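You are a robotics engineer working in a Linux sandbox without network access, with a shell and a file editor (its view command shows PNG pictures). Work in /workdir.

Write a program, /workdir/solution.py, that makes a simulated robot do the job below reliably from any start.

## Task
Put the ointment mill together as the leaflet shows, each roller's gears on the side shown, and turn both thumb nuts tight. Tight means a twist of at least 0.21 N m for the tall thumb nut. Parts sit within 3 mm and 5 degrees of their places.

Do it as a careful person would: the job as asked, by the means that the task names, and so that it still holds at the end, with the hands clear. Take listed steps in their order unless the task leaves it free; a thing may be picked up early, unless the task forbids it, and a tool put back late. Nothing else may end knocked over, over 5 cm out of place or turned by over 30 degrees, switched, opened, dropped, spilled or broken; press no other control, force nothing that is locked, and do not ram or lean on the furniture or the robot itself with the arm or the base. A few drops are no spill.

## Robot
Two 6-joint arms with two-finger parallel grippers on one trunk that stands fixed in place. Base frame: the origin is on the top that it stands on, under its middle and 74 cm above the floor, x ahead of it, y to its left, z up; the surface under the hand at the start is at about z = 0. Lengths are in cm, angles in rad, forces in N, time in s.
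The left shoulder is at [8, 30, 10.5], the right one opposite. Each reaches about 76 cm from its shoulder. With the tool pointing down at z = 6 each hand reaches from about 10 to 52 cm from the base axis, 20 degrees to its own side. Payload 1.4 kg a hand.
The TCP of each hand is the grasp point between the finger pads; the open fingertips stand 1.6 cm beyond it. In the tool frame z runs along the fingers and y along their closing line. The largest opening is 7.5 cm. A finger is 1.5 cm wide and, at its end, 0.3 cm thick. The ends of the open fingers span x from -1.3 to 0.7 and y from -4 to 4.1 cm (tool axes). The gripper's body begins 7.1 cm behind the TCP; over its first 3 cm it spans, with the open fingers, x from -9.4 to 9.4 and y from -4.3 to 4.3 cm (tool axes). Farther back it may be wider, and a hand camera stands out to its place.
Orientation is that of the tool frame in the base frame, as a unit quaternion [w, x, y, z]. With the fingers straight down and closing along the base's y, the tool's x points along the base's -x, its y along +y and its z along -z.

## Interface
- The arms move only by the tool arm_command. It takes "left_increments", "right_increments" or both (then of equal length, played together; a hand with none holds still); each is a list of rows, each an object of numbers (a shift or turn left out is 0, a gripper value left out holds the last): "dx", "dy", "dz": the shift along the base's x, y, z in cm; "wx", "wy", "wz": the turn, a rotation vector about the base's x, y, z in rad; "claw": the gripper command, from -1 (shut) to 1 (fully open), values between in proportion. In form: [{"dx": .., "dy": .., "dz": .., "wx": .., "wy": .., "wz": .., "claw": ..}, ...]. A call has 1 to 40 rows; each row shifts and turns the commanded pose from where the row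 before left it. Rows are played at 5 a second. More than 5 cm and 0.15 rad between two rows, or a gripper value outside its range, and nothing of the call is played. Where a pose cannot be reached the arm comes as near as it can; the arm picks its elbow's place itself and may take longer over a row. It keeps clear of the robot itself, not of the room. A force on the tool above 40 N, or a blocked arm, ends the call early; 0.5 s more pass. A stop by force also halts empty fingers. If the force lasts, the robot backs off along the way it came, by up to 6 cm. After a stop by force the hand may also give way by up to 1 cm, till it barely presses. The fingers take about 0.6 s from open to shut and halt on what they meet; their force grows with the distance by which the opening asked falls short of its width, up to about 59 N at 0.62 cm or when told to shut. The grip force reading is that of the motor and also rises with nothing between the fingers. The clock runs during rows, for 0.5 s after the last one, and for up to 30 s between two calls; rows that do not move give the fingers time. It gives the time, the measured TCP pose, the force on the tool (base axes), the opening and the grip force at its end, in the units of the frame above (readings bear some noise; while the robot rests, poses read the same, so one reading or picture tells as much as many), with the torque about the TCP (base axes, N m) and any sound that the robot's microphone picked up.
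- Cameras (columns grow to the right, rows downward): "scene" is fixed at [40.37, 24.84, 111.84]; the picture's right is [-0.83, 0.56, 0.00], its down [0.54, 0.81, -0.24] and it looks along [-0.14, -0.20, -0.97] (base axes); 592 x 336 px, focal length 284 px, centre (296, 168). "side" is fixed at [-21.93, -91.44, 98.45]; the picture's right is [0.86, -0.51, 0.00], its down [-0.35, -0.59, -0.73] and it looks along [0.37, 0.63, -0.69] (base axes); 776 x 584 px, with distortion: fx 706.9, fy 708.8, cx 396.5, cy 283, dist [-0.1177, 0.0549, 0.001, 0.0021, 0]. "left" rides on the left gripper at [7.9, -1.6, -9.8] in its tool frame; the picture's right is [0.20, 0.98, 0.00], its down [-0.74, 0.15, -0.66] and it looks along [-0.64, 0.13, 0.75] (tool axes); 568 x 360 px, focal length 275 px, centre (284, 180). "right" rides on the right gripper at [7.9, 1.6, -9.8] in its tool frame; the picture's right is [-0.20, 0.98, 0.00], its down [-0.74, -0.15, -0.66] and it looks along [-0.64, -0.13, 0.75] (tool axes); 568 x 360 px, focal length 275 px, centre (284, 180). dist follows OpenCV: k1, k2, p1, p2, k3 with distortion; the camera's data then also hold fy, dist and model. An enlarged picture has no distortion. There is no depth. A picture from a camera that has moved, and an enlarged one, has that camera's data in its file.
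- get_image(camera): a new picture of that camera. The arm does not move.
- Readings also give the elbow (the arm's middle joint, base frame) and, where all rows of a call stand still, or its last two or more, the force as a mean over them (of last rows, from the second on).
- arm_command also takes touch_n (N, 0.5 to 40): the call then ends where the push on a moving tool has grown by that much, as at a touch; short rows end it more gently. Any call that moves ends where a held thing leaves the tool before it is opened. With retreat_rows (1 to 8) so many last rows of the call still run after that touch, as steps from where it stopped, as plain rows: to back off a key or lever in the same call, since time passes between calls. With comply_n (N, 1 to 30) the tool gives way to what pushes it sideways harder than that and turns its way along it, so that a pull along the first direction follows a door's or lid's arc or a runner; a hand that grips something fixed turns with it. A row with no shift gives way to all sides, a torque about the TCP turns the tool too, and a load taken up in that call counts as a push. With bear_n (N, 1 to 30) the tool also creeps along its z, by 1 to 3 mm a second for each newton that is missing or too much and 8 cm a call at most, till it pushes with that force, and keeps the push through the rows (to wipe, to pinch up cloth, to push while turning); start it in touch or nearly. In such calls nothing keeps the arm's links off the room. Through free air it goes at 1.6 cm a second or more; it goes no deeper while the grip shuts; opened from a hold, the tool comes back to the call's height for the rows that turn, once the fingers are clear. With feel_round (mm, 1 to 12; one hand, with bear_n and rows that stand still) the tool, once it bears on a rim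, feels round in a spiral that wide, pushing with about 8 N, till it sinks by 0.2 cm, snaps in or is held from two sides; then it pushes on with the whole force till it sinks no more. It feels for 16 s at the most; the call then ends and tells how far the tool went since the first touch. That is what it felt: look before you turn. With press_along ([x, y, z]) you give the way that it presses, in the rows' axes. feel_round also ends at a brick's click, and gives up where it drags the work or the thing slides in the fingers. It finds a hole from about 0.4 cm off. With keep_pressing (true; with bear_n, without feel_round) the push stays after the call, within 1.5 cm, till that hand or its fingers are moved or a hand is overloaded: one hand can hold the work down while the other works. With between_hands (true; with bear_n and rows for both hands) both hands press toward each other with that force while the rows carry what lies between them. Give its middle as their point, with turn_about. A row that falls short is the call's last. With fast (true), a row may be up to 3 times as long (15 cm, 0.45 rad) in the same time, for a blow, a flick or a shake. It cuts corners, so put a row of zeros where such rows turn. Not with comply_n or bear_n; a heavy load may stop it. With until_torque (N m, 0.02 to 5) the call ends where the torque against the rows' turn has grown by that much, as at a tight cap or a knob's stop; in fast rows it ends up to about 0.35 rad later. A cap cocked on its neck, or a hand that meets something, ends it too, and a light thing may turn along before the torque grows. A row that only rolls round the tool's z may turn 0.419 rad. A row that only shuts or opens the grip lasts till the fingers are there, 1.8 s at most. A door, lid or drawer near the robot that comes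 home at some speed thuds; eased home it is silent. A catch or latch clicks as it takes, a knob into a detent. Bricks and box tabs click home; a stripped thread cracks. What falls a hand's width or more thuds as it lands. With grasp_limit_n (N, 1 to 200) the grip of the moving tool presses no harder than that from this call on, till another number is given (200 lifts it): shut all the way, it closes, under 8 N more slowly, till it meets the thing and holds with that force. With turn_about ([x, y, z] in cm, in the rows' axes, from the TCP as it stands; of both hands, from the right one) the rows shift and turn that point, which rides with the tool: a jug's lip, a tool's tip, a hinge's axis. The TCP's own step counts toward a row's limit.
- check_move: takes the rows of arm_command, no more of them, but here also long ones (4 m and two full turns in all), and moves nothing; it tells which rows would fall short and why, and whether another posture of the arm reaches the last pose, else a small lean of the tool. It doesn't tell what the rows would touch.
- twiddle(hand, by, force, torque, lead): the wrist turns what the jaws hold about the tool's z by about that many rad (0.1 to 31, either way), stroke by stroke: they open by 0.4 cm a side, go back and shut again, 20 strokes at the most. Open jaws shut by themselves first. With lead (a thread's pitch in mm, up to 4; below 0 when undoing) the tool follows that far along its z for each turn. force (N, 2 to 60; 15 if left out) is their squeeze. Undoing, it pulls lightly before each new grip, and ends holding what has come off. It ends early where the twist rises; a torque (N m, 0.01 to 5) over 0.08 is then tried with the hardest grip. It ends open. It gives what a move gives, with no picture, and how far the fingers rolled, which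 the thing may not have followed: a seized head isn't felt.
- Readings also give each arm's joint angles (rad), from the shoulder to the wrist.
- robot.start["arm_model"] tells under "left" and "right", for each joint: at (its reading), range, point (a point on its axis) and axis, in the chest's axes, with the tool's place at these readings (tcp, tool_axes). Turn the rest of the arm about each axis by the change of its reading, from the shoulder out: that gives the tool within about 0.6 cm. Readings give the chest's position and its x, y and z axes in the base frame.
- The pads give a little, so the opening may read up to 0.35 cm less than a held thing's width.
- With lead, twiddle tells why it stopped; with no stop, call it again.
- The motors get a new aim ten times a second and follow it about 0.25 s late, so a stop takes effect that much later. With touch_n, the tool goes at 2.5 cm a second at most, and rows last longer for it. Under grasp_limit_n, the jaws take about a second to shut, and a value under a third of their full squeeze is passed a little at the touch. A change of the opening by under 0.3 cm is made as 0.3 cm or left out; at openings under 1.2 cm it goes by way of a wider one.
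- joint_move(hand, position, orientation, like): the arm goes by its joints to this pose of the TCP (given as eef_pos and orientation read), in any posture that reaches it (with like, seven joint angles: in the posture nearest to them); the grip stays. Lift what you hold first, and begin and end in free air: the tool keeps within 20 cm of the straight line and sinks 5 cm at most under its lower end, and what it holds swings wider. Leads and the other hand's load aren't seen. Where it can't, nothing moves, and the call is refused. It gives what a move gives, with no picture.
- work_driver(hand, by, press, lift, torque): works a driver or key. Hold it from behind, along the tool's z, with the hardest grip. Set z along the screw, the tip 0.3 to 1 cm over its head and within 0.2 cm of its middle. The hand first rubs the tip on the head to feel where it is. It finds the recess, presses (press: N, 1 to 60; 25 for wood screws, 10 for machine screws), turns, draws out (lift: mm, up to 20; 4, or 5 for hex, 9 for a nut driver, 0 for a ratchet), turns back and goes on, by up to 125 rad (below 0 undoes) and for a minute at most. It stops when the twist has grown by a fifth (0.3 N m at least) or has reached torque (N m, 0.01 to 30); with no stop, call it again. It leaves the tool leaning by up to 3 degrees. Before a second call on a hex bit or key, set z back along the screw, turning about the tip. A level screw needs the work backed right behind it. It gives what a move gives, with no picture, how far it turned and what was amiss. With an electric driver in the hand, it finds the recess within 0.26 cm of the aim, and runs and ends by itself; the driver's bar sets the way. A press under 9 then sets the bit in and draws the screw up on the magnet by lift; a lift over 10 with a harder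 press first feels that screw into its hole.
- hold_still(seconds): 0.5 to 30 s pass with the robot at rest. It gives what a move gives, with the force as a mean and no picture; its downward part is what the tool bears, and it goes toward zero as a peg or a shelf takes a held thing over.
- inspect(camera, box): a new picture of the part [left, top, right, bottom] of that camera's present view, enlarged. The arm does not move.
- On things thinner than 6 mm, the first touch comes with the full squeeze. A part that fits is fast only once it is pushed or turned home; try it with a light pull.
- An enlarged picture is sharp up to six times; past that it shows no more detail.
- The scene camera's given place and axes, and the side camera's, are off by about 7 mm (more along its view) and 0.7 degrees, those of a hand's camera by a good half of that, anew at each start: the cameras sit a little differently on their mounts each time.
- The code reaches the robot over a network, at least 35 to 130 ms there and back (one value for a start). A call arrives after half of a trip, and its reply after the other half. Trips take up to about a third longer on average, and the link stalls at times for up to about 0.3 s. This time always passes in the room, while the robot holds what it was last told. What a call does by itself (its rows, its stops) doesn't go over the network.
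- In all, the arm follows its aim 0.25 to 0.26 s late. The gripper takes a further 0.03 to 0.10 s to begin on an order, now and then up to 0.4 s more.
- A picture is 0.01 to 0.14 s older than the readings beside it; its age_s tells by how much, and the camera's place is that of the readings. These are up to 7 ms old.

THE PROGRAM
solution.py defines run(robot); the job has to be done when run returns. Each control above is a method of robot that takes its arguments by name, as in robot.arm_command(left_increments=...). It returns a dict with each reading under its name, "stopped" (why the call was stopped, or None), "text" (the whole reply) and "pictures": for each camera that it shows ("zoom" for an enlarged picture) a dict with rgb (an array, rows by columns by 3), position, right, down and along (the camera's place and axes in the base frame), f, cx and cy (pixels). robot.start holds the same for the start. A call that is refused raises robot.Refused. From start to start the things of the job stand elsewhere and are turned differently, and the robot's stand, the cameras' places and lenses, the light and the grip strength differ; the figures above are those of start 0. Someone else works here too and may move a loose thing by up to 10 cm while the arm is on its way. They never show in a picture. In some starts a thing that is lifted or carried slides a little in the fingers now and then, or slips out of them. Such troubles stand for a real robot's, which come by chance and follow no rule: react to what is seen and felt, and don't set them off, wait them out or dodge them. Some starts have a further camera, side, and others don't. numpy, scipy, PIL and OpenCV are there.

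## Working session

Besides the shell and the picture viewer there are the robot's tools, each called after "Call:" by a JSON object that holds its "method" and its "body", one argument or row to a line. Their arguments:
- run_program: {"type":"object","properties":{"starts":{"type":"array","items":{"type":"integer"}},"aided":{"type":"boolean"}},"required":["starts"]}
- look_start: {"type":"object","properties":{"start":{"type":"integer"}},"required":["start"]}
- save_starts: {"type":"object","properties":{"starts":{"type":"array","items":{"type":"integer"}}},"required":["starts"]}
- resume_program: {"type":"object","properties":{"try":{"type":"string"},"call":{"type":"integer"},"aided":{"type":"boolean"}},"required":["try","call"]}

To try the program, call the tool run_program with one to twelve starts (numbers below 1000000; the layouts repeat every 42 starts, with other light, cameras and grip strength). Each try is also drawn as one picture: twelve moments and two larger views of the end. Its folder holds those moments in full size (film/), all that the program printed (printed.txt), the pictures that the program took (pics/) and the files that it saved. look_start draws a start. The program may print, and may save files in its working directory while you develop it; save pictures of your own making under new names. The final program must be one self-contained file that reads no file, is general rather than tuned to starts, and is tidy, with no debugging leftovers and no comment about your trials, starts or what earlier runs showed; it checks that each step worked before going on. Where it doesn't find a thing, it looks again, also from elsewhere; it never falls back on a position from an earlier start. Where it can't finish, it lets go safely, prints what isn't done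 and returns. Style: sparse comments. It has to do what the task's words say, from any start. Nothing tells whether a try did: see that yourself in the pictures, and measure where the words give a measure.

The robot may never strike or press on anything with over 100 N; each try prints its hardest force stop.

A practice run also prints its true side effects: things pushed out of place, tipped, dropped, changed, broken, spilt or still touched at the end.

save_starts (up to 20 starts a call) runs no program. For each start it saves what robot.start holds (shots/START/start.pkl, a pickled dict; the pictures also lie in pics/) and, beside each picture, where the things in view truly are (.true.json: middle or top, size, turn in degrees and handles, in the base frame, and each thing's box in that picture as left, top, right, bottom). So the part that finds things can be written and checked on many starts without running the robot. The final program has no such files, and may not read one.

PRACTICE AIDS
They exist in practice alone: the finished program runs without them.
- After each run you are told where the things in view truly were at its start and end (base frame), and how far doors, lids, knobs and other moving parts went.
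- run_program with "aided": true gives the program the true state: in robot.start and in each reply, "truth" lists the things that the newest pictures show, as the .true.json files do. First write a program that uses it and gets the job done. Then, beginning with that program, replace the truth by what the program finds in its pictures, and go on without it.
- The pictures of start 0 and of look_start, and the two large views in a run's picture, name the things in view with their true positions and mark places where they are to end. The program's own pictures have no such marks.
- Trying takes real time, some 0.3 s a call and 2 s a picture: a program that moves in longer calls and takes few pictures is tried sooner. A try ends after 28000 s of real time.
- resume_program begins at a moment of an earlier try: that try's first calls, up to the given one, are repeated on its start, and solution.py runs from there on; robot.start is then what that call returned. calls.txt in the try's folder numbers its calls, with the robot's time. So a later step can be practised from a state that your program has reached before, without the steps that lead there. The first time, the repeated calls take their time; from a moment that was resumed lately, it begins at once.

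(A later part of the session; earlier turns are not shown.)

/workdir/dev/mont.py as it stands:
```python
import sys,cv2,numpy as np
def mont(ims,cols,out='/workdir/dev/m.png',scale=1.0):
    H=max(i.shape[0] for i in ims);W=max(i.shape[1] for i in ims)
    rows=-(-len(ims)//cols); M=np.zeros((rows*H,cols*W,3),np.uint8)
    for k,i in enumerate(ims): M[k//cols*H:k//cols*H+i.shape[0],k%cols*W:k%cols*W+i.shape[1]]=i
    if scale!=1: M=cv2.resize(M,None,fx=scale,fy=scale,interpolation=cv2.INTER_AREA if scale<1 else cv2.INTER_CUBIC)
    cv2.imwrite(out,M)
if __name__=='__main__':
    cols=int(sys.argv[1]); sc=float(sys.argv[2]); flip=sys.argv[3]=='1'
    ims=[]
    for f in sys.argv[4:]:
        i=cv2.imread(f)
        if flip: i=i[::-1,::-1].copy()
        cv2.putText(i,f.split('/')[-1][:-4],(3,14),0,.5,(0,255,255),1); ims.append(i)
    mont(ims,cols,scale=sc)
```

```bash
cd /workdir && for s in 382 386 387 389; do ./tp 45 $s | tail -8 | cut -c1-2500; done
```

```text
== 382
180 MOVE drip pan right from [21.9 -13.9 0. ] tilt 0 fit_in;211 TROUBLE the right arm stopped: dropped on purpose
211 TOPPLE drip pan [-9. -18. 12.];212 LIES TRUE [-8.9 -17.6 0.9] yaw -130 tilt 0;227 MOVE drip pan left from [21.9 -12.8 0. ] tilt 0 fit_in;327 CHECK drip pan True looks 3 TRUE [2.3 0. 3.9] yaw -91 tilt 0;329 MOVE red roller left from [27.9 27. 3.9] tilt 0 fit_in;385 CHECK red roller True looks 1 TRUE [6.6 -1. 8.5] yaw -90 tilt 15;387 MOVE yellow roller left from [26.3 34.4 3.9] tilt 0 fit_in;452 CHECK yellow roller True looks 1 TRUE [2.5 0. 8.5] yaw -90 tilt 45;454 MOVE green roller left from [29.4 19.7 3.9] tilt 7 fit_in;560 CHECK green roller True looks 1 TRUE [-1.7 -0.1 8.5] yaw -90 tilt 45;562 MOVE bearing bar right from [22.5 -39.3 -0. ] tilt 0 put_down;614 TROUBLE the right arm stopped: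 dropped on purpose
614 TOPPLE bearing bar [-3. -25. 10.];615 LIES TRUE [0.5 -30.7 0.7] yaw 131 tilt 90;627 MOVE bearing bar right from [32.3 -27.5 0.7] tilt 90 hold_out;677 MOVE bearing bar left from [22.9 -7.4 25.5] tilt 82 fit_in;694 MOVE bearing bar left from [24.5 -4.7 25.6] tilt 82 fit_in;704 MOVE bearing bar left from [25.5 -6.2 24.5] tilt 82 put_down;766 MOVE bearing bar left from [44.5 33. -0.2] tilt 1 fit_in;837 CHECK bearing bar True looks 1 TRUE [2.4 6.3 10.9] yaw -90 tilt 0;839 MOVE bearing bar right from [56.1 -33.6 -0. ] tilt 0 fit_in;861 MOVE bearing bar right from [55.8 -37.4 0.6] tilt 0 fit_in;876 MOVE bearing bar right from [54.8 -35. 3. ] tilt 1 fit_in;910 KEY heard thud;911 TROUBLE the right arm stopped: dropped on purpose
911 TOPPLE bearing bar [19. -16. 20.];912 LIES TRUE [30. -24.9 0.7] yaw 58 tilt 90;921 MOVE bearing bar right from [59.7 -21.9 0.7] tilt 90 hold_out;941 MOVE bearing bar right from [77.3 -19.5 0.3] tilt 1 fit_in;960 TROUBLE the bearing bar is not where it was seen;1015 HUNT 112 bearing bar False 14s tilt 14 TRUE [30. -24.9 0.7] yaw 57 tilt 90;1015 MOVE bearing bar right from [59.7 -21.9 0.7] tilt 90 hold_out;1038 MOVE bearing bar right from [54.3 -17. 4.5] tilt 180 hold_out;1057 KEY the right forearm leant on something, up to 13 N;1058 KEY the right forearm leant on something, up to 10 N;1059 KEY the right forearm leant on something, up to 9 N;1060 KEY the right forearm leant on something, up to 8 N;1060 TROUBLE the bearing bar is not where it was seen;1072 KEY the right forearm leant on something, up to 8 N;1074 KEY the right forearm leant on something, up to 8 N;1108 HUNT 118 bearing bar False 1s tilt 14 TRUE [30. -24.9 0.7] yaw 57 tilt 90;1108 MOVE bearing bar right from [59.7 -21.9 0.7] tilt 90 hold_out;1128 TROUBLE the bearing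 bar is not where it was seen;1176 HUNT 122 bearing bar False 1s tilt 14 TRUE [30. -24.9 0.7] yaw 57 tilt 90;1176 MOVE bearing bar right from [59.7 -21.9 0.7] tilt 90 hold_out;1197 MOVE bearing bar right from [57.9 -18.4 0.4] tilt 0 put_down;1218 MOVE bearing bar right from [58.8 -22.9 4.1] tilt 89 hold_out;1263 MOVE bearing bar left from [21.8 -4.5 28.5] tilt 54 fit_in;1279 MOVE bearing bar left from [24.4 -3.3 27.1] tilt 54 put_down;1333 MOVE bearing bar right from [29.2 -16.7 0.5] tilt 0 fit_in;1427 CHECK bearing bar True looks 1 TRUE [2.5 -6.2 10.9] yaw -90 tilt 0;1429 MOVE hopper right from [36.6 -36.6 -0. ] tilt 0 fit_in;1462 KEY heard thud;1462 TROUBLE the right arm stopped: dropped on purpose
1462 TOPPLE hopper [8. -5. 23.];1464 LIES TRUE [6. -41.1 6.4] yaw 163 tilt 0;1475 missing ['hopper'];1487 TROUBLE no hand can bring the hopper from where it lies;1512 missing ['hopper'];1553 HUNT 156 hopper True 38s tilt 81 TRUE [6. -41.1 6.4] yaw 163 tilt 0;1553 MOVE hopper left from [36.8 3.3 15.3] tilt 81 fit_in;1608 TROUBLE the hopper is not where it was seen;1693 HUNT 163 hopper False 39s tilt 81 TRUE [6. -41.1 6.4] yaw 163 tilt 0;1693 MOVE hopper right from [47.6 -2.1 2.2] tilt 90 hold_out;1744 KEY the right forearm leant on something, up to 11 N;1744 KEY the right forearm leant on something, up to 6 N;1746 KEY the right forearm leant on something, up to 8 N;1747 KEY the right forearm leant on something, up to 7 N;1747 TROUBLE no hand can bring the hopper from where it lies;1758 KEY the right forearm leant on something, up to 7 N;1760 KEY the right forearm leant on something, up to 6 N;1839 HUNT 170 hopper False 39s tilt 81 TRUE [6. -41.1 6.4] yaw 163 tilt 0;1839 MOVE hopper right from [47. -3.2 0. ] tilt 0 fit_in;1894 TROUBLE the hopper is not where it was seen;1971 HUNT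 177 hopper False 26s tilt 81 TRUE [6. -41.1 6.4] yaw 163 tilt 0;1971 MOVE hopper left from [42.1 -13.3 -0. ] tilt 0 fit_in;2005 MOVE hopper right from [42.2 -13.2 3.6] tilt 180 hold_out;2036 MOVE hopper left from [41.8 -13.9 1.6] tilt 0 fit_in;2186 CHECK hopper False looks 3 TRUE [4.5 -0.1 13.3] yaw 90 tilt 180;2186 MOVE hopper left from [35.6 4.3 10.9] tilt 4 fit_in;2331 CHECK hopper False looks 3 TRUE [4.6 0.1 13.3] yaw 90 tilt 180;2331 MOVE hopper right from [35.5 4.5 11.1] tilt 3 fit_in;2357 TROUBLE the hopper is not where it was seen;2416 HUNT 223 hopper True 23s tilt 6 TRUE [4.6 0.1 13.3] yaw 90 tilt 180;2416 MOVE hopper left from [35.8 4.6 11.1] tilt 6 fit_in;2598 CHECK hopper False looks 3 TRUE [4.6 0. 13.3] yaw 90 tilt 180;2598 MOVE hopper right from [35.6 4.5 11.4] tilt 1 fit_in;2624 MOVE hopper left from [34.4 3.2 14. ] tilt 2 fit_in;2649 MOVE hopper right from [35.1 7.4 13. ] tilt 2 fit_in;2820 CHECK hopper False looks 3 TRUE [4.6 0.1 13.3] yaw 90 tilt 180;2820 MOVE hopper right from [35.7 4.6 11.4] tilt 1 fit_in;2950 CHECK hopper False looks 3 TRUE [4.6 0.1 13.3] yaw 90 tilt 180;2950 MOVE hopper left from [35.7 4.6 11.3] tilt 2 fit_in;3083 CHECK hopper False looks 3 TRUE [4.7 0. 13.3] yaw 90 tilt 180;3083 MOVE hopper left from [35.7 4.4 11.3] tilt 1 fit_in;3200 CHECK hopper True looks 2 TRUE [4.5 0.1 13.3] yaw 90 tilt 180;3202 MOVE chute right from [41.7 -23.4 -0. ] til
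3246 TOPPLE chute [10. -19. 23.];3247 LIES TRUE [30. -24. 2.9] yaw -89 tilt 90;3256 MOVE chute right from [64.2 -19.6 2.8] tilt 90 hold_out;3273 TROUBLE the chute is not where it was seen;3303 HUNT 329 chute False 0s tilt 27 TRUE [30.1 -26.2 2.9] yaw -88 tilt 90;3303 MOVE chute right from [64.2 -21.7 2.8] tilt 90 hold_out;3325 TROUBLE the chute is not where it was seen;3355 HUNT 332 chute False 0s tilt 27 TRUE [30.1 -26.2 2.9] yaw -88 tilt 90;3355 MOVE chute right from [64.2 -21.7 2.8] tilt 90 hold_out;3377 MOVE chute right from [63.7 -22.5 5.9] tilt 91 hold_out;3416 MOVE chute left from [32.4 4.1 24.1] tilt 42 fit_in;3431 TROUBLE the chute is not where it was seen;3460 TROUBLE the chute is not where it was seen;3483 HUNT 343 chute False 1s tilt 42 TRUE [1.8 -17.2 3.3] yaw 177 tilt 0;3483 MOVE chute left from [32.7 -12.5 -0. ] tilt 0 fit_in;3595 CHECK chute True looks 1 TRUE [-6.8 -0.1 6.3] yaw -89 tilt 0;
== 386
245 MOVE drip pan right from [14.3 -7.8 0. ] tilt 0 put_down;280 TROUBLE the right arm stopped: dropped on purpose
280 TOPPLE drip pan [-9. -16. 11.];281 LIES TRUE [-13.6 -17.2 0.9] yaw -81 tilt 0;295 MOVE drip pan right from [16.6 -6. 0. ] tilt 0 fit_in;401 CHECK drip pan True looks 3 TRUE [2.4 -0.1 3.9] yaw -91 tilt 0;402 MOVE red roller left from [33.8 34.2 3.9] tilt 0 fit_in;477 CHECK red roller True looks 1 TRUE [6.6 -0.8 8.5] yaw -90 tilt 15;479 MOVE yellow roller left from [34. 41.7 3.9] tilt 0 fit_in;596 CHECK yellow roller True looks 1 TRUE [2.5 0. 8.5] yaw -90 tilt 45;597 MOVE green roller left from [33.6 26.7 3.9] tilt 0 fit_in;663 CHECK green roller True looks 1 TRUE [-1.7 -0.1 8.5] yaw -90 tilt 31;665 MOVE bearing bar right from [58.2 -35. -0. ] tilt 0 put_down;717 KEY heard thud;718 TROUBLE the right arm stopped: dropped on purpose
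718 TOPPLE bearing bar [19. -20. 15.];719 LIES TRUE [27.7 -21.5 0.7] yaw 30 tilt 90;732 missing ['bearing bar'];754 missing ['bearing bar'];773 missing ['bearing bar'];794 missing ['bearing bar'];840 HUNT 86 bearing bar False 24s tilt 17 TRUE [27.7 -21.5 0.7] yaw 30 tilt 90;840 MOVE bearing bar left from [39.9 -27.2 0. ] tilt 0 fit_in;987 CHECK bearing bar True looks 1 TRUE [2.5 6.3 10.9] yaw -92 tilt 0;989 TROUBLE no bearing bar is to be seen;1003 missing ['bearing bar'];1023 missing ['bearing bar'];1040 missing ['bearing bar'];1057 missing ['bearing bar'];1057 TROUBLE no bearing bar is to be seen;1071 missing ['bearing bar'];1090 missing ['bearing bar'];1107 missing ['bearing bar'];1126 missing ['bearing bar'];1126 TROUBLE no bearing bar is to be seen;1147 missing ['bearing bar'];1166 missing ['bearing bar'];1184 missing ['bearing bar'];1203 missing ['bearing bar'];1203 TROUBLE no bearing bar is to be seen;1224 missing ['bearing bar'];1246 missing ['bearing bar'];1264 missing ['bearing bar'];1284 missing ['bearing bar'];1284 TROUBLE no bearing bar is to be seen;1304 missing ['bearing bar'];1325 missing ['bearing bar'];1343 missing ['bearing bar'];1361 missing ['bearing bar'];1361 TROUBLE no bearing bar is to be seen;1380 missing ['bearing bar'];1401 missing ['bearing bar'];1419 missing ['bearing bar'];1438 missing ['bearing bar'];1438 TROUBLE no bearing bar is to be seen;1461 missing ['bearing bar'];1482 missing ['bearing bar'];1500 missing ['bearing bar'];1520 missing ['bearing bar'];1520 TROUBLE no bearing bar is to be seen;1543 missing ['bearing bar'];1563 missing ['bearing bar'];1581 missing ['bearing bar'];1600 missing ['bearing bar'];1600 TROUBLE no bearing bar is to be seen;1621 missing ['bearing bar'];1642 missing ['bearing bar'];1660 missing ['bearing bar'];1680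 missing ['bearing bar'];1680 TROUBLE no bearing bar is to be seen;1680 GAVEUP;
== 387
220 MOVE drip pan right from [35.1 -23.3 -0. ] tilt 0 put_down;257 TROUBLE the right arm stopped: dropped on purpose
257 TOPPLE drip pan [1. -18. 8.];258 LIES TRUE [3.3 -17.9 0.9] yaw -16 tilt 0;270 MOVE drip pan right from [34.5 -23.1 -0. ] tilt 0 put_down;327 MOVE drip pan right from [32.8 -23.7 -0.1] tilt 0 fit_in;417 CHECK drip pan True looks 2 TRUE [2.2 -0.2 3.9] yaw 90 tilt 0;418 MOVE red roller left from [38.7 16.1 3.9] tilt 0 fit_in;500 CHECK red roller True looks 1 TRUE [6.7 -0.8 8.5] yaw -90 tilt 15;502 MOVE yellow roller left from [39.7 23.5 3.9] tilt 0 fit_in;586 CHECK yellow roller True looks 1 TRUE [2.5 -0.1 8.5] yaw -90 tilt 45;587 MOVE green roller left from [37.7 8.7 3.9] tilt 7 fit_in;658 CHECK green roller True looks 1 TRUE [-1.7 0. 8.5] yaw -90 tilt 45;660 MOVE bearing bar right from [53.3 -46.8 0. ] tilt 0 fit_in;711 TROUBLE the right arm stopped: dropped on purpose
711 TOPPLE bearing bar [8. 2. 24.];712 LIES TRUE [17.9 -5.5 1.8] yaw 45 tilt 180;722 MOVE bearing bar right from [49.3 -10.8 3.6] tilt 180 hold_out;775 MOVE bearing bar left from [37. -11.7 25. ] tilt 88 fit_in;847 CHECK bearing bar True looks 1 TRUE [2.5 6.3 10.9] yaw -90 tilt 0;849 MOVE bearing bar right from [22. -34.2 0. ] tilt 0 fit_in;896 TROUBLE the right arm stopped: dropped on purpose
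896 TOPPLE bearing bar [-4. -25. 10.];897 LIES TRUE [-6.1 -26.8 0.7] yaw 173 tilt 90;908 MOVE bearing bar right from [23.2 -32.3 0.7] tilt 90 hold_out;953 MOVE bearing bar left from [22.8 4.6 23.8] tilt 45 fit_in;968 MOVE bearing bar left from [23. 4.8 23.8] tilt 45 put_down;1024 MOVE bearing bar right from [27.6 -23.6 0.5] tilt 1 fit_in;1109 CHECK bearing bar True looks 1 TRUE [2.5 -6.3 10.9] yaw -90 tilt 0;1110 MOVE hopper right from [29.4 -48. 0. ] tilt 0 fit_in;1143 TROUBLE the right arm stopped: dropped on purpose
1143 TOPPLE hopper [9. -21. 19.];1144 LIES TRUE [13.3 -17.2 4.9] yaw 131 tilt 142;1155 MOVE hopper right from [46.2 -21.8 -0. ] tilt 0 fit_in;1177 TROUBLE no hand can bring the hopper from where it lies;1275 HUNT 140 hopper True 24s tilt 150 TRUE [13.4 -17.9 4.8] yaw 118 tilt 145;1275 MOVE hopper right from [44.6 -22. 6.1] tilt 150 hold_out;1321 TROUBLE the hopper is not where it was seen;1396 HUNT 147 hopper True 18s tilt 99 TRUE [13.4 -17.9 4.8] yaw 118 tilt 145;1396 MOVE hopper right from [47.1 -22. 3.7] tilt 99 hold_out;1424 MOVE hopper right from [43.3 -23.7 3.1] tilt 81 hold_out;1464 TROUBLE the fingers missed the hopper;1475 missing ['hopper'];1537 HUNT 155 hopper False 19s tilt 83 TRUE [13.2 -15.2 4.7] yaw 102 tilt 145;1537 MOVE hopper right from [45.4 -19.9 0. ] tilt 0 fit_in;1570 MOVE hopper left from [43.1 -21.6 3.4] tilt 91 hold_out;1608 MOVE hopper left from [40.8 -10.9 7.2] tilt 90 hold_out;1632 MOVE hopper right from [33.9 -13.8 7.3] tilt 90 hold_out;1656 MOVE hopper right from [43.3 -4.7 9.7] tilt 90 fit_in;1670 MOVE hopper left from [38.7 -1.9 10. ] tilt 89 hold_out;1694 TROUBLE no hand can bring the hopper from where it lies;1759 HUNT 165 hopper False 1s tilt 83 TRUE [12.3 -16.5 4.8] yaw 119 tilt 145;1759 MOVE hopper right from [44.5 -22.1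 0. ] tilt 0 fit_in;1786 MOVE hopper left from [44.3 -1.2 4. ] tilt 90 hold_out;1818 MOVE hopper right from [44.9 -3.8 5.4] tilt 90 hold_out;1842 TROUBLE no hand can bring the hopper from where it lies;1898 HUNT 171 hopper False 1s tilt 83 TRUE [12.3 -16.5 4.8] yaw 119 tilt 145;1898 MOVE hopper right from [44.5 -22.1 0. ] tilt 0 fit_in;1928 MOVE hopper left from [44. 3.7 2.9] tilt 90 hold_out;1959 MOVE hopper right from [45. -11.8 4.5] tilt 90 hold_out;1989 TROUBLE the hopper is not where it was seen;2040 HUNT 177 hopper False 0s tilt 83 TRUE [13. -17.8 4.7] yaw 114 tilt 145;2040 MOVE hopper right from [45.6 -23.6 0. ] tilt 0 fit_in;2062 TROUBLE the hopper is not where it was seen;2120 HUNT 181 hopper False 0s tilt 83 TRUE [12.8 -18. 4.7] yaw 116 tilt 145;2120 MOVE hopper right from [44.7 -22.8 0. ] tilt 0 fit_in;2141 MOVE hopper right from [45.1 -4.8 4.7] tilt 90 hold_out;2161 TROUBLE the hopper is not where it was seen;2212 HUNT 186 hopper False 0s tilt 83 TRUE [13.5 -6.8 7.4] yaw -80 tilt 106;2212 MOVE hopper left from [47.4 -6. 3.7] tilt 180 hold_out;2234 MOVE hopper left from [49.8 -0.8 3.6] tilt 180 hold_out;2271 TROUBLE the left arm stopped: stopped in row 9 (left hand): the held thing left the t;
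== 389
220 MOVE drip pan right from [20. -36.2 -0. ] tilt 0 fit_in;251 TROUBLE the right arm stopped: dropped on purpose
251 TOPPLE drip pan [9. -13. 28.];252 LIES TRUE [4.4 -19.1 0.9] yaw 19 tilt 0;262 MOVE drip pan right from [34.5 -34.4 0. ] tilt 0 fit_in;360 CHECK drip pan True looks 2 TRUE [2.3 0.2 3.9] yaw 90 tilt 0;362 MOVE red roller left from [34.6 14.9 3.9] tilt 0 fit_in;434 CHECK red roller True looks 1 TRUE [6.7 -0.9 8.5] yaw -90 tilt 15;436 MOVE yellow roller left from [33.6 22.4 3.9] tilt 0 fit_in;516 CHECK yellow roller True looks 1 TRUE [2.5 0. 8.5] yaw -90 tilt 45;517 MOVE green roller left from [35.6 7.5 3.9] tilt 8 fit_in;603 CHECK green roller True looks 1 TRUE [-1.7 0. 8.5] yaw -90 tilt 45;605 MOVE bearing bar right from [36.3 -64.9 -0. ] tilt 0 fit_in;652 KEY heard thud;652 TROUBLE the right arm stopped: dropped on purpose
652 TOPPLE bearing bar [12. -36. 14.];654 LIES TRUE [10.6 -40.5 0.7] yaw 85 tilt 90;664 MOVE bearing bar right from [40.5 -57.7 0.7] tilt 90 hold_out;717 MOVE bearing bar left from [26.6 -4.6 26.9] tilt 57 fit_in;730 TROUBLE the bearing bar is not where it was seen;817 HUNT 93 bearing bar False 0s tilt 90 TRUE [2.1 -18.6 0.7] yaw 76 tilt 90;817 MOVE bearing bar right from [56.9 -56.5 -0. ] tilt 0 fit_in;889 CHECK bearing bar True looks 1 TRUE [2.5 6.2 10.9] yaw -90 tilt 0;890 MOVE bearing bar right from [31.5 -35.8 0.7] tilt 90 hold_out;929 TROUBLE the right arm stopped: dropped on purpose
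929 TOPPLE bearing bar [0. 11. 27.];930 LIES TRUE [2.5 6.2 10.9] yaw -89 tilt 0;941 missing ['bearing bar'];959 missing ['bearing bar'];977 missing ['bearing bar'];990 missing ['bearing bar'];990 HUNT 110 bearing bar False 0s tilt 65 TRUE [2.5 6.2 10.9] yaw -89 tilt 0;990 TROUBLE no hand can bring the bearing bar from where it lies;1011 missing ['bearing bar'];1030 missing ['bearing bar'];1047 missing ['bearing bar'];1067 missing ['bearing bar'];1067 HUNT 114 bearing bar False 0s tilt 65 TRUE [2.5 6.2 10.9] yaw -89 tilt 0;1067 TROUBLE no hand can bring the bearing bar from where it lies;1088 missing ['bearing bar'];1105 missing ['bearing bar'];1123 missing ['bearing bar'];1137 missing ['bearing bar'];1137 HUNT 118 bearing bar False 0s tilt 65 TRUE [2.5 6.2 10.9] yaw -89 tilt 0;1137 TROUBLE no hand can bring the bearing bar from where it lies;1161 missing ['bearing bar'];1179 missing ['bearing bar'];1196 missing ['bearing bar'];1210 missing ['bearing bar'];1210 HUNT 122 bearing bar False 0s tilt 65 TRUE [2.5 6.2 10.9] yaw -89 tilt 0;1210 TROUBLE no hand can bring the bearing bar from where it lies;1233 missing ['bearing bar'];1251 missing ['bearing bar'];1269 missing ['bearing bar'];1283 missing ['bearing bar'];1283 HUNT 126 bearing bar False 1s tilt 65 TRUE [2.5 6.2 10.9] yaw -89 tilt 0;1283 TROUBLE no hand can bring the bearing bar from where it lies;1308 missing ['bearing bar'];1326 missing ['bearing bar'];1344 missing ['bearing bar'];1360 missing ['bearing bar'];1360 HUNT 130 bearing bar False 0s tilt 65 TRUE [2.5 6.2 10.9] yaw -89 tilt 0;1360 TROUBLE no hand can bring the bearing bar from where it lies;1383 missing ['bearing bar'];1400 missing ['bearing bar'];1418 missing ['bearing bar'];1432 missing ['bearing bar'];1432 HUNT 134 bearing bar False 1s tilt 65 TRUE [2.5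 6.2 10.9] yaw -89 tilt 0;1432 TROUBLE no hand can bring the bearing bar from where it lies;1455 missing ['bearing bar'];1475 missing ['bearing bar'];1492 missing ['bearing bar'];1508 missing ['bearing bar'];1508 HUNT 138 bearing bar False 0s tilt 65 TRUE [2.5 6.2 10.9] yaw -89 tilt 0;1508 TROUBLE no hand can bring the bearing bar from where it lies;1530 missing ['bearing bar'];1549 missing ['bearing bar'];1566 missing ['bearing bar'];1585 missing ['bearing bar'];1585 HUNT 142 bearing bar False 0s tilt 65 TRUE [2.5 6.2 10.9] yaw -89 tilt 0;1585 TROUBLE no hand can bring the bearing bar from where it lies;1585 GAVEUP;
```

```bash
cd /workdir && ls runs/045_start386 | head; ls runs/045_start386/film; ls runs/045_start386/pics | tail -8; cat src/d_view.py
```

```text
calls.txt
ck_244.9.pkl
ck_402.5.pkl
ck_479.1.pkl
ck_597.1.pkl
ck_664.8.pkl
ck_988.9.pkl
film
film.png
hunt086.pkl
00_0s.png
01_66s.png
02_135s.png
03_199s.png
04_281s.png
05_414s.png
06_574s.png
07_765s.png
08_1081s.png
09_1276s.png
10_1512s.png
11_1700s.png
791_zoom.json
791_zoom.png
792_zoom.json
792_zoom.png
793_zoom.json
793_zoom.png
799_zoom.json
799_zoom.png
# ---------------------------------------------------------------- pictures

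Match = collections.namedtuple("Match", "T share count")


def camera_pose(picture):
    U, _, V = np.linalg.svd(np.array([picture[axis] for axis in ("right", "down", "along")]).T)
    return pose(U @ V, picture["position"])


def grown(mask, pixels):
    kernel = cv2.getStructuringElement(cv2.MORPH_ELLIPSE, (2 * pixels + 1,) * 2)
    return cv2.dilate(mask.astype(np.uint8), kernel) > 0


class View:
    """A picture with its pinhole camera. `covers` are the (model, pose, growth) of all that may stand in the way."""

    def __init__(self, rgb, camera, f, centre):
        self.rgb, self.camera, self.f, self.centre = np.ascontiguousarray(rgb), camera, f, np.array(centre)
        self.size = np.array(rgb.shape[1::-1])
        self.seen, self.fingers = np.ones(rgb.shape[:2], bool), np.zeros(rgb.shape[:2], bool)
        self.table_colour = None

    @property
    def eye(self):
        return self.camera[:3, 3]

    def project(self, P):
        P = apply(inv(self.camera), P)
        return np.clip(P[..., :2] / np.maximum(P[..., 2:], 0.01) * self.f + self.centre, -2e4, 2e4)

    def ground(self, uv, z=0.0):
        """Where the rays of these pixels reach the height z."""
        ray = np.insert((uv - self.centre) / self.f, 2, 1, axis=-1) @ self.camera[:3, :3].T
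        return self.eye + ray * (z - self.eye[2]) / np.minimum(ray[..., 2:], -0.05)

    def at(self, image, uv):
        u, v = np.moveaxis(np.clip(uv, 0, self.size - 1).astype(int), -1, 0)
        return image[v, u]

    def shows(self, P, covers=()):
        uv = self.project(P)
        shown = ((uv > 3) & (uv < self.size - 3)).all(1) & self.at(self.seen, uv)
        for model, T, growth in covers:
            back = inv(T)
            shown[shown] = ~model.hides(apply(back, self.eye), apply(back, P[shown]), growth)
        return shown

    def silhouette(self, model, T, corner=(0, 0), size=None, scale=1.0):
        image = np.zeros((self.size if size is None else size)[::-1], np.uint8)
        for solid in model.solids:
            uv = (self.project(apply(T, solid.corners)) - corner) * scale - 0.5
            cv2.fillConvexPoly(image, cv2.convexHull(np.int32(uv * 8)), 1, shift=3)
        return image > 0

    def colours(self):
        """Masks of the colours, told by how they differ from the table's."""
        smooth = cv2.GaussianBlur(self.rgb.astype(np.float32), (0, 0), 1.2)
        r, g, b = np.moveaxis(np.log((smooth + 6) / np.float32(self.table_colour + 6)), -1, 0)
        u, v, dark = r - g, b - g, r + g + b < -1.8
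        bare = (np.hypot(u, v) < 0.075) & ~dark
        pale = (np.hypot(u - 0.13, v - 0.09) < 0.12) & ~bare
        return dict(bare=bare, pale=pale, black=grown(~grown(~(pale & dark), 2), 5) & dark, blue=(v - u > 0.13) & (v > 0.12),
                    yellow=(v < -0.25) & (u > 0.12), red=(u > 0.43) & (v > -0.25), green=u < -0.2)

    def image(self):
        """The picture in units of its own grain."""
        image = cv2.GaussianBlur(np.sqrt(self.rgb + np.float32(10)), (0, 0), 0.7)
        steps = norm(image[::4, 2::4] - image[::4, :-2:4], axis=2)[self.seen[::4, 2::4]]
        return image / max(float(np.percentile(steps, 40)), 0.06)

    def slopes(self):
        """The direction of the edges at each pixel, as a complex number of twice the angle."""
        smooth = cv2.GaussianBlur(self.image, (0, 0), 2.2)
        gx, gy = cv2.Sobel(smooth, -1, 1, 0), cv2.Sobel(smooth, -1, 0, 1)
        xx, xy, yy = (gx * gx).sum(2), (gx * gy).sum(2), (gy * gy).sum(2)
        return (xx - yy + 2j * xy) / (xx + yy + 30)

    def mute(self, kind, covers):
        """Keeps searches off the edges that the covers account for, and off those far from the kind's colour."""
        uv = np.int32(np.vstack([self.edges(model, T, covers)[1] for model, T, _ in covers]))
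        known = np.zeros_like(self.seen)
        known[uv[:, 1], uv[:, 0]] = True
        coloured = grown(self.colours[kind.colour], 6) | (kind not in (BAR, NUT))
        self.slopes *= ~grown(known, 3) & ~grown(self.fingers, 5) & coloured

    def edges(self, model, T, covers=(), every=1):
        """The model's visible edge points, their pixels and their normals in the picture."""
        P, t = model.outline(apply(inv(T), self.eye), every)
        shown = self.shows(apply(T, P), covers)
        P, ahead = apply(T, P[shown]), apply(T, (P + 0.01 * t)[shown])
        uv = self.project(P)
        return P, uv, unit(self.project(ahead) - uv)[:, ::-1] * (1, -1)

    def steps(self, uv, normals, reach):
        """Offsets and weights of the steps in colour along the normals."""
        s = np.arange(-reach - 2, reach + 3)
        lines = uv[:, None] + s[:, None] * normals[:, None] - 0.5
        profile = sum(cv2.remap(self.image, np.float32(lines + k * normals[:, None, ::-1] * (1, -1)), None, cv2.INTER_LINEAR,
                                borderMode=cv2.BORDER_REPLICATE) for k in (-2, 0, 2)) / 3
        rise = norm(profile[:, 2:] - profile[:, :-2], axis=2)
        a, b, c = rise[:, :-2], rise[:, 1:-1], rise[:, 2:]
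        offsets = s[2:-2] + np.clip(0.5 * (a - c) / np.minimum(a - 2 * b + c, -1e-6), -0.5, 0.5)
        return offsets, ((b >= a) & (b > c)) * np.clip(1 - 1.3 / np.maximum(b, 1), 0, 1)

    def fit(self, model, prior, spread, covers=(), start=None, pivot=None, reaches=(10, 7, 4, 3, 3)):
        """Lays the model's edges on the picture's. The prior is off by about `spread`, in the pivot's axes.

        Gives the pose, the share of the visible edge points that were found, and their count."""
        pivot = shift(*apply(prior, model.middle)) if pivot is None else pivot
        T, share = prior if start is None else start, 0.0
        stiffness = np.diag(np.array(spread) ** -2.0)
        for reach in reaches:
            P, uv, normals = self.edges(model, T, covers)
            if len(P) < 12:
                return Match(T, 0.0, len(P))
            offsets, strengths = self.steps(uv, normals, reach)
            moved = T @ inv(prior) @ pivot
            C, axes = apply(inv(self.camera), P), (inv(self.camera) @ moved)[:3, :3]
            slope = np.c_[normals, -(normals * C[:, :2]).sum(1) / C[:, 2]] * self.f / C[:, 2:] @ axes
            J, d, pull = np.c_[slope, np.cross(apply(inv(moved), P), slope)], np.zeros(6), stiffness @ gap(moved, pivot)
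            for width in reach * np.array([0.5, 0.4, 0.3, 0.3]):
                near = strengths * np.exp(-0.5 * ((offsets - (J @ d)[:, None]) / width) ** 2)
                best = near.argmax(1)[:, None]
                weights = near.max(1) / (2 * width) ** 2 * min(1, 200 / len(P))
                d = np.linalg.solve(J.T * weights @ J + stiffness,
                                    J.T * weights @ np.take_along_axis(offsets, best, 1)[:, 0] + pull)
            T = moved @ nudge(d) @ inv(moved) @ T
            hits = np.exp(-0.5 * (offsets - (J @ d)[:, None]) ** 2) * np.minimum(strengths / 0.6, 1)
            share = hits.max(1).sum() / (len(P) + 4)
        return Match(T, share, len(P))

    def best_fit(self, model, prior, spread, covers, starts, pivot=None, rounds=5, scatter=0.3, kind=None):
        """The best fit from these starts, and from others strewn round the best so far. With a kind, its colour counts."""
        pivot = shift(*apply(prior, model.middle)) if pivot is None else pivot
        if kind:
            field = np.where(self.colours[kind.colour], 1.0, -1.0) * ~self.fingers
            field /= self.silhouette(kind.painted, prior).sum() + 2000

        def merit(found):
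            colour = field[self.silhouette(kind.painted, found.T)].sum() if kind else 0
            return found.share + colour - 0.01 * ((gap(pivot, found.T @ inv(prior) @ pivot) / spread) ** 2).sum()

        best = max((self.fit(model, prior, spread, covers, start, pivot) for start in starts), key=merit)
        sizes = np.minimum(np.multiply(spread, 0.6), scatter * np.repeat((1, 0.1), 3)) * np.linspace(1.4, 0.4, rounds)[:, None]
        for d in rng.normal(0, sizes):
            start = pivot @ nudge(d) @ inv(pivot) @ best.T
            best = max(best, self.fit(model, prior, spread, covers, start, pivot, (7, 5, 4, 3, 3)), key=merit)
        return best

    def search(self, model, poses, reach, covers=()):
        """These poses, best first, each shifted across the picture by up to the reach to where its edges suit."""
        found = [(-1.0, poses[0])]
        for T in poses:
            P, uv, normals = self.edges(model, T, covers, 1 + len(model.p) // 700)
            if len(P) >= 12:
                per_cm = self.f / apply(inv(self.camera), P)[:, 2].mean()
                span = np.arange(-round(reach * per_cm / 3), round(reach * per_cm / 3) + 1) * 3
                moves = np.stack(np.meshgrid(span, span), -1).reshape(-1, 2)
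                scores = (self.at(self.slopes, uv + moves[:, None]) @ (normals @ (1, -1j)) ** 2).real / len(P)
                move = self.camera[:3, :2] @ moves[scores.argmax()] / per_cm
                found.append((scores.max(), shift(*move) @ T))
        return [T for _, T in sorted(found, key=lambda pair: -pair[0])][:len(poses)]

    def slide(self, model, poses, reach, covers):
        """The best two of a search, brought back along the line of sight to the level on which they stood."""
        guesses = np.array(self.search(model, poses, reach, covers)[:2])
        there = apply(guesses, model.middle)
        heights = there[:, 2] - lowest(model, guesses) + lowest(model, poses[0])
        return shift(*(self.ground(self.project(there), heights[:, None]) - there).T) @ guesses

    def seek(self, kind, T, reach, covers):
        """The best fit of a thing that stands as at T, or about the reach aside."""
        model, spread = kind.model, (reach, reach, np.clip(0.27 * reach, 0.4, 0.8), 0.012, 0.012, 0.2)
        turned = about(apply(T, model.middle), rz(np.linspace(-0.06, 0.06, 7) * reach)) @ T
        guesses = np.vstack([self.slide(model, shift(z=level * reach) @ turned, reach, covers) for level in (0, -0.3, 0.3)])
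        rough = self.best_fit(model, T, spread, covers, [T, *guesses], rounds=30, scatter=0.9, kind=kind).T
        return self.best_fit(model, T, spread, covers, rough @ shift(np.array([0, -4.2, 4.2])), rounds=10, kind=kind)

    def recognise(self, rests, kind, T, reach, covers):
        """Like seek, but the thing may also stand the other way round or rest in another of these ways."""
        def evidence(match):
            return (match.share - 0.4) * match.count + 0.5 * (self.paint(kind, match.T, covers) - 0.4).sum() * (kind in ROLLERS)

        def merit(match):
            return match.share + 0.08 * (match is found) - 10 / (match.count + 1) * (kind in (HOPPER, CHUTE))

        model, found = kind.model, self.seek(kind, T, reach, covers)
        if kind in (BAR, CHUTE, *ROLLERS):
            found = max(found, self.seek(kind, T @ rz(PI), reach, covers), key=evidence)
        if len(rests) > 1 and lowest(model, T) < 1.5:
            turned = shift(*apply(T, model.middle)[:2], lowest(model, T)) @ rz(ALL_ROUND)
            ways = [turned @ shift(*-apply(rest, model.middle)[:2]) @ rest for rest in rests]
            rivals = [self.seek(kind, self.slide(model, poses, reach, covers)[0], reach, covers) for poses in ways]
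            found = max(found, *rivals, key=merit)
            if kind is HOPPER:  # only its ears tell its top from its foot
                flipped = self.fit(model, found.T @ about(model.middle, ry(PI)), [0.3] * 3 + [0.012] * 3, covers, reaches=(4, 3, 3))
                found = max(found, flipped, key=lambda match: match.share + match.T[:3, 2] @ (0.02 * EZ + 0.005 * T[:3, 2]))
        if kind is BAR:
            ways = found.T @ rz(HALVES)
            found = found._replace(T=max(ways, key=lambda way: self.hole(way, covers) + 0.001 * way[:, 0] @ T[:, 0]))
        return found

    def paint(self, kind, T, covers=()):
        """For points strewn over the thing's visible painted side: whether they have its colour."""
        P = apply(T, kind.painted.surface)
        return self.at(self.colours[kind.colour], self.project(P[self.shows(P, [*covers, (kind.model, T, 0)])]))

    def painted(self, kind, T, covers=()):
        return np.r_[self.paint(kind, T, covers), [0.6] * 5].mean()

    def hole(self, T, covers=()):
        """How plainly a bar at T shows its hole: below 0 where there is none, 0 where that cannot be seen."""
        line = apply(T, np.linspace((0.9, 0, 3.6), (3.3, 0, 3.6), 17))
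        if unit(self.eye - line[8]) @ T[:3, 2] < 0.3 or not self.shows(line[5:12], covers).all():
            return 0.0
        red = self.at(self.rgb[..., 0], self.project(line[self.shows(line, covers)])) + 5.0
        return np.log(np.median(red) / red.min()) - 0.12


class Plan(View):
    """Pictures from one place, laid out on the table's plane."""
    CELL, FLAT = 0.13, (2, 2, 0.01, 0.002, 0.002, 0.2)

    def __init__(self, eye):
        size = np.int32(np.array([156, 78]) / self.CELL)
        super().__init__(np.zeros((*size[::-1], 3), np.uint8), shift(*eye) @ rz(-PI / 2) @ rx(PI), eye[2] / self.CELL,
                         (np.array([78, 76]) - eye[1::-1]) / self.CELL)
        self.seen[:] = False

    def shade(self, parts, margin):
        return grown(np.any([self.seen & False] + [self.silhouette(model, T) for model, T, *_ in parts], axis=0), margin)

    def paste(self, view, wanted):
        corners = view.size * np.float32([(0.3, 0.3), (0.7, 0.3), (0.7, 0.7), (0.3, 0.7)])
        H = cv2.getPerspectiveTransform(np.float32(corners - 0.5), np.float32(self.project(view.ground(corners)) - 0.5))
        size = tuple(self.size.tolist())
        inside = wanted & (cv2.warpPerspective(np.uint8(view.seen) * 255, H, size) == 255)
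        self.rgb[inside] = cv2.warpPerspective(view.rgb, H, size)[inside]
        self.seen |= inside
        for stale in ("colours", "image", "slopes", "table"):
            vars(self).pop(stale, None)

    def table(self):
        """The table's top, with all that stands on it."""
        _, labels, stats, _ = cv2.connectedComponentsWithStats(np.uint8(~grown(~(self.colours["bare"] & self.seen), 3)))
        large = np.r_[False, stats[1:, cv2.CC_STAT_AREA] > 3000]
        points = cv2.findNonZero(np.uint8(large[labels]))
        top = np.zeros(self.seen.shape, np.uint8)
        return top > 0 if points is None else cv2.fillConvexPoly(top, cv2.convexHull(points), 1) > 0

    def guesses(self, kind, rests, taken):
        """Poses, best first, at which the thing's silhouette suits a patch of its colour."""
        free = self.seen & self.table & ~taken
        patches = np.uint8(self.colours[kind.colour] & free)
        _, _, stats, centres = cv2.connectedComponentsWithStats(cv2.morphologyEx(patches, cv2.MORPH_OPEN, np.ones((3, 3))))
        layers = [(kind.painted, self.colours[kind.colour])]
        if kind.painted is not kind.model:
            layers.append((kind.model, ~self.colours["bare"]))
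        fields = [np.where(mask, np.float32(1), np.float32(-1)) * free for _, mask in layers]
        scale, found = min(1.0, 3.5 / kind.model.radius), []
        half = np.full(2, int(kind.model.radius * 1.5 / self.CELL * scale))
        for rest, label in itertools.product(rests, range(1, len(stats))):
            area, middle = stats[label, cv2.CC_STAT_AREA] * scale ** 2, apply(rest, kind.model.middle)
            place = self.ground(centres[label], middle[2])
            poses = shift(*place) @ rz(np.linspace(-0.3, 0.3, 13) if kind is LEAFLET else ALL_ROUND) @ shift(*-middle) @ rest
            corner = centres[label] - half / scale
            if area < 0.25 * self.silhouette(kind.painted, poses[0], corner, 2 * half, scale).sum():
                continue
            M = np.c_[np.eye(2) * scale, 2 * half - centres[label] * scale]
            windows = [cv2.warpAffine(field, M, tuple((4 * half).tolist())) for field in fields]
            turned = []
            for T in poses:
                shapes = [np.float32(self.silhouette(model, T, corner, 2 * half, scale)) for model, _ in layers]
                suits = sum(cv2.matchTemplate(w, s, cv2.TM_CCORR) / (s.sum() + 1) for w, s in zip(windows, shapes))
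                _, score, _, spot = cv2.minMaxLoc(suits / len(layers))
                there = self.ground(centres[label] + (spot - half) / scale, middle[2])
                score -= 0.5 * max(0, 1 - shapes[0].sum() / area) + 0.1 * (rest[2, 2] < 0.9)
                turned.append((score, shift(*there - place) @ T))
            scores = np.array([score for score, _ in turned])
            peaks = np.flatnonzero(scores >= np.max([np.roll(scores, k) for k in range(-3, 4)], axis=0))
            found += [turned[i] for i in sorted(peaks, key=lambda i: -scores[i])[:4]]
        return sorted(found, key=lambda guess: -guess[0])

    def refit(self, model, T, reach, covers):
        turned = about(apply(T, model.middle), rz(np.linspace(-0.12, 0.12, 7) * reach ** 0.5)) @ T
        return self.best_fit(model, T, self.FLAT, covers, self.search(model, turned, reach, covers)[:3] + [T])

    def find(self, kind, rests, taken, covers, least):
        """The pose of a thing of this kind that rests on the table in one of these ways, or None."""
        def merit(entry):
            suits, found = entry
            return suits + found.share + 0.3 * (kind in ROLLERS and found.share > 0.55)

        guesses = [(suits, T) for suits, T in self.guesses(kind, rests, taken) if 6 < T[0, 3] < 68 or kind is LEAFLET]
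        rough = sorted(((suits, self.fit(kind.model, T, self.FLAT, covers)) for suits, T in guesses[:12]), key=merit)
        rough = [entry for entry in rough[:-3] if entry[1].T[2, 2] > 0.9 and len(rests) > 1][-1:] + rough[-3:]
        fine = [(suits, self.refit(kind.model, found.T, 1, covers)) for suits, found in rough if suits + found.share > 0.75]
        fine = [entry for entry in fine if merit(entry) > least and (entry[1].share > 0.4 or kind is LEAFLET)]
        if fine:
            T = max(fine, key=merit)[1].T
            return max(T @ rz(HALVES), key=self.hole) if kind is BAR else T
```

```bash
cd /workdir && ls runs/045_start386 runs/045_start389 | head -60; python dev/mont.py 2 1 0 runs/045_start386/film/11_*.png runs/045_start389/film/11_*.png; cat dev/x11.py 2>/dev/null | head -60; cat mk.sh; ls dev
```

```text
runs/045_start386:
calls.txt
ck_244.9.pkl
ck_402.5.pkl
ck_479.1.pkl
ck_597.1.pkl
ck_664.8.pkl
ck_988.9.pkl
film
film.png
hunt086.pkl
log.txt
pics
plan001.pkl
plan002.pkl
plan003.pkl
plan004.pkl
plan023.pkl
plan083.pkl
plan084.pkl
plan085.pkl
plan086.pkl
plan105.pkl
plan106.pkl
plan107.pkl
plan108.pkl
plan109.pkl
plan110.pkl
plan111.pkl
plan112.pkl
plan113.pkl
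plan114.pkl
plan115.pkl
plan116.pkl
plan117.pkl
plan118.pkl
plan119.pkl
plan120.pkl
plan121.pkl
plan122.pkl
plan123.pkl
plan124.pkl
plan125.pkl
plan126.pkl
plan127.pkl
plan128.pkl
plan129.pkl
plan130.pkl
plan131.pkl
plan132.pkl
plan133.pkl
plan134.pkl
plan135.pkl
plan136.pkl
plan137.pkl
plan138.pkl
plan139.pkl
plan140.pkl
printed.txt
solution.py
def main(robot,b):
    R=np.random.default_rng(int(abs(robot.start['left_eef_pos'][0])*1000)+5); armed=[False]
    if b is None:
        b=Job(robot); b.done=0; b.persist(b.prepare)
    old=Bench.travel
    def travel(s,arm,goal):
        if not(armed[0] and arm.load): return old(s,arm,goal)
        armed[0]=False
        if not s.other(arm).load: s.stand(s.other(arm))
        path=s.route(arm,goal); n=max(4,min(int(len(path)*armed[1]),36)); cmd=arm.command
        def command(rows,**o):
            del arm.command; rows=rows[:n+3]; rows[n]=dict(rows[n],claw=min(1,2*(arm.opening+1.5)/7.5-1)); cmd(rows,**o); arm.aim=arm.read; arm.renew_aim(); return 'dropped on purpose'
        arm.command=command
        try: arm.follow(path)
        finally:
            log('TOPPLE',arm.load.kind.name,(inv(s.frame.T)@arm.tool@arm.hold)[:3,3].round()); arm.claw(0)
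            robot.get_image(camera='scene'); log('LIES',_true(s,arm.load.kind,arm.tool@arm.hold))
    Bench.travel=travel; parts=R.uniform(.15,.97,10)
    for i in (0,1,2,3,4,5,6,9)[b.done:]:
        b.tried.clear(); b.placed.clear(); b.arms[0].rest(); checkpoint(b,i); armed[:]=[SEATS[i].kind not in ROLLERS,parts[i]]
        try: b.persist(b.install,SEATS[i])
        except Exception: log('GAVEUP'); break
        b.done+=1
    for arm in b.arms: b.stand(arm)
    log('DONE')
#!/bin/bash
cd /workdir; cat src/*.py dev/harness.py dev/$1.py > solution.py; python3 -m py_compile solution.py
M0.pk
M1.pk
a1.py
a10.py
a11.py
a12.py
a13.py
a14.py
a15.py
a16.py
a17.py
a18.py
a19.py
a2.py
a20.py
a21.py
a22.py
a3.py
a4.py
a5.py
a6.py
a7.py
a8.py
a9.py
anc2.pk
anc_025.pkl
anc_027.pkl
ba.py
ds.py
e1.py
e2.py
e3.py
e4.py
e5.py
e6.py
e7.py
e8.py
e9.py
e_.py
ed.py
eng.py
g1.py
g2.py
harness.py
he.pkl
he.py
he2.py
he3.py
he4.py
k0.py
kin0.py
lay.py
lib.py
m.png
m1.py
m2.png
m2.py
m321a.png
m321b.png
mont.py
n1.py
old_geom.py
p.py
panel0.png
panel1.png
pf.py
pf2.py
pf3.py
riv_bar.pkl
riv_nut.pkl
src_025
src_029
src_034
src_037
src_041
src_042
src_043
src_044
t1.py
t10.py
t11.py
t12.py
t13.py
t14.py
t15.py
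t16.py
t17.py
t18.py
t19.py
t2.py
t20.py
t21.py
t22.py
t23.py
t24.py
t25.py
t26.py
t27.py
t28.py
t29.py
t3.py
t30.py
t31.py
t32.py
t33.py
t34.py
t35.py
t36.py
t37.py
t38.py
t4.py
t5.py
t6.py
t7.py
t8.py
t9.py
tt.py
v1.py
v2.py
v3.py
w1.py
w2.py
x1.py
x10.py
x11.py
x2.py
x3.py
x4.py
x5.py
x6.py
x7.py
x8.py
x9.py
```

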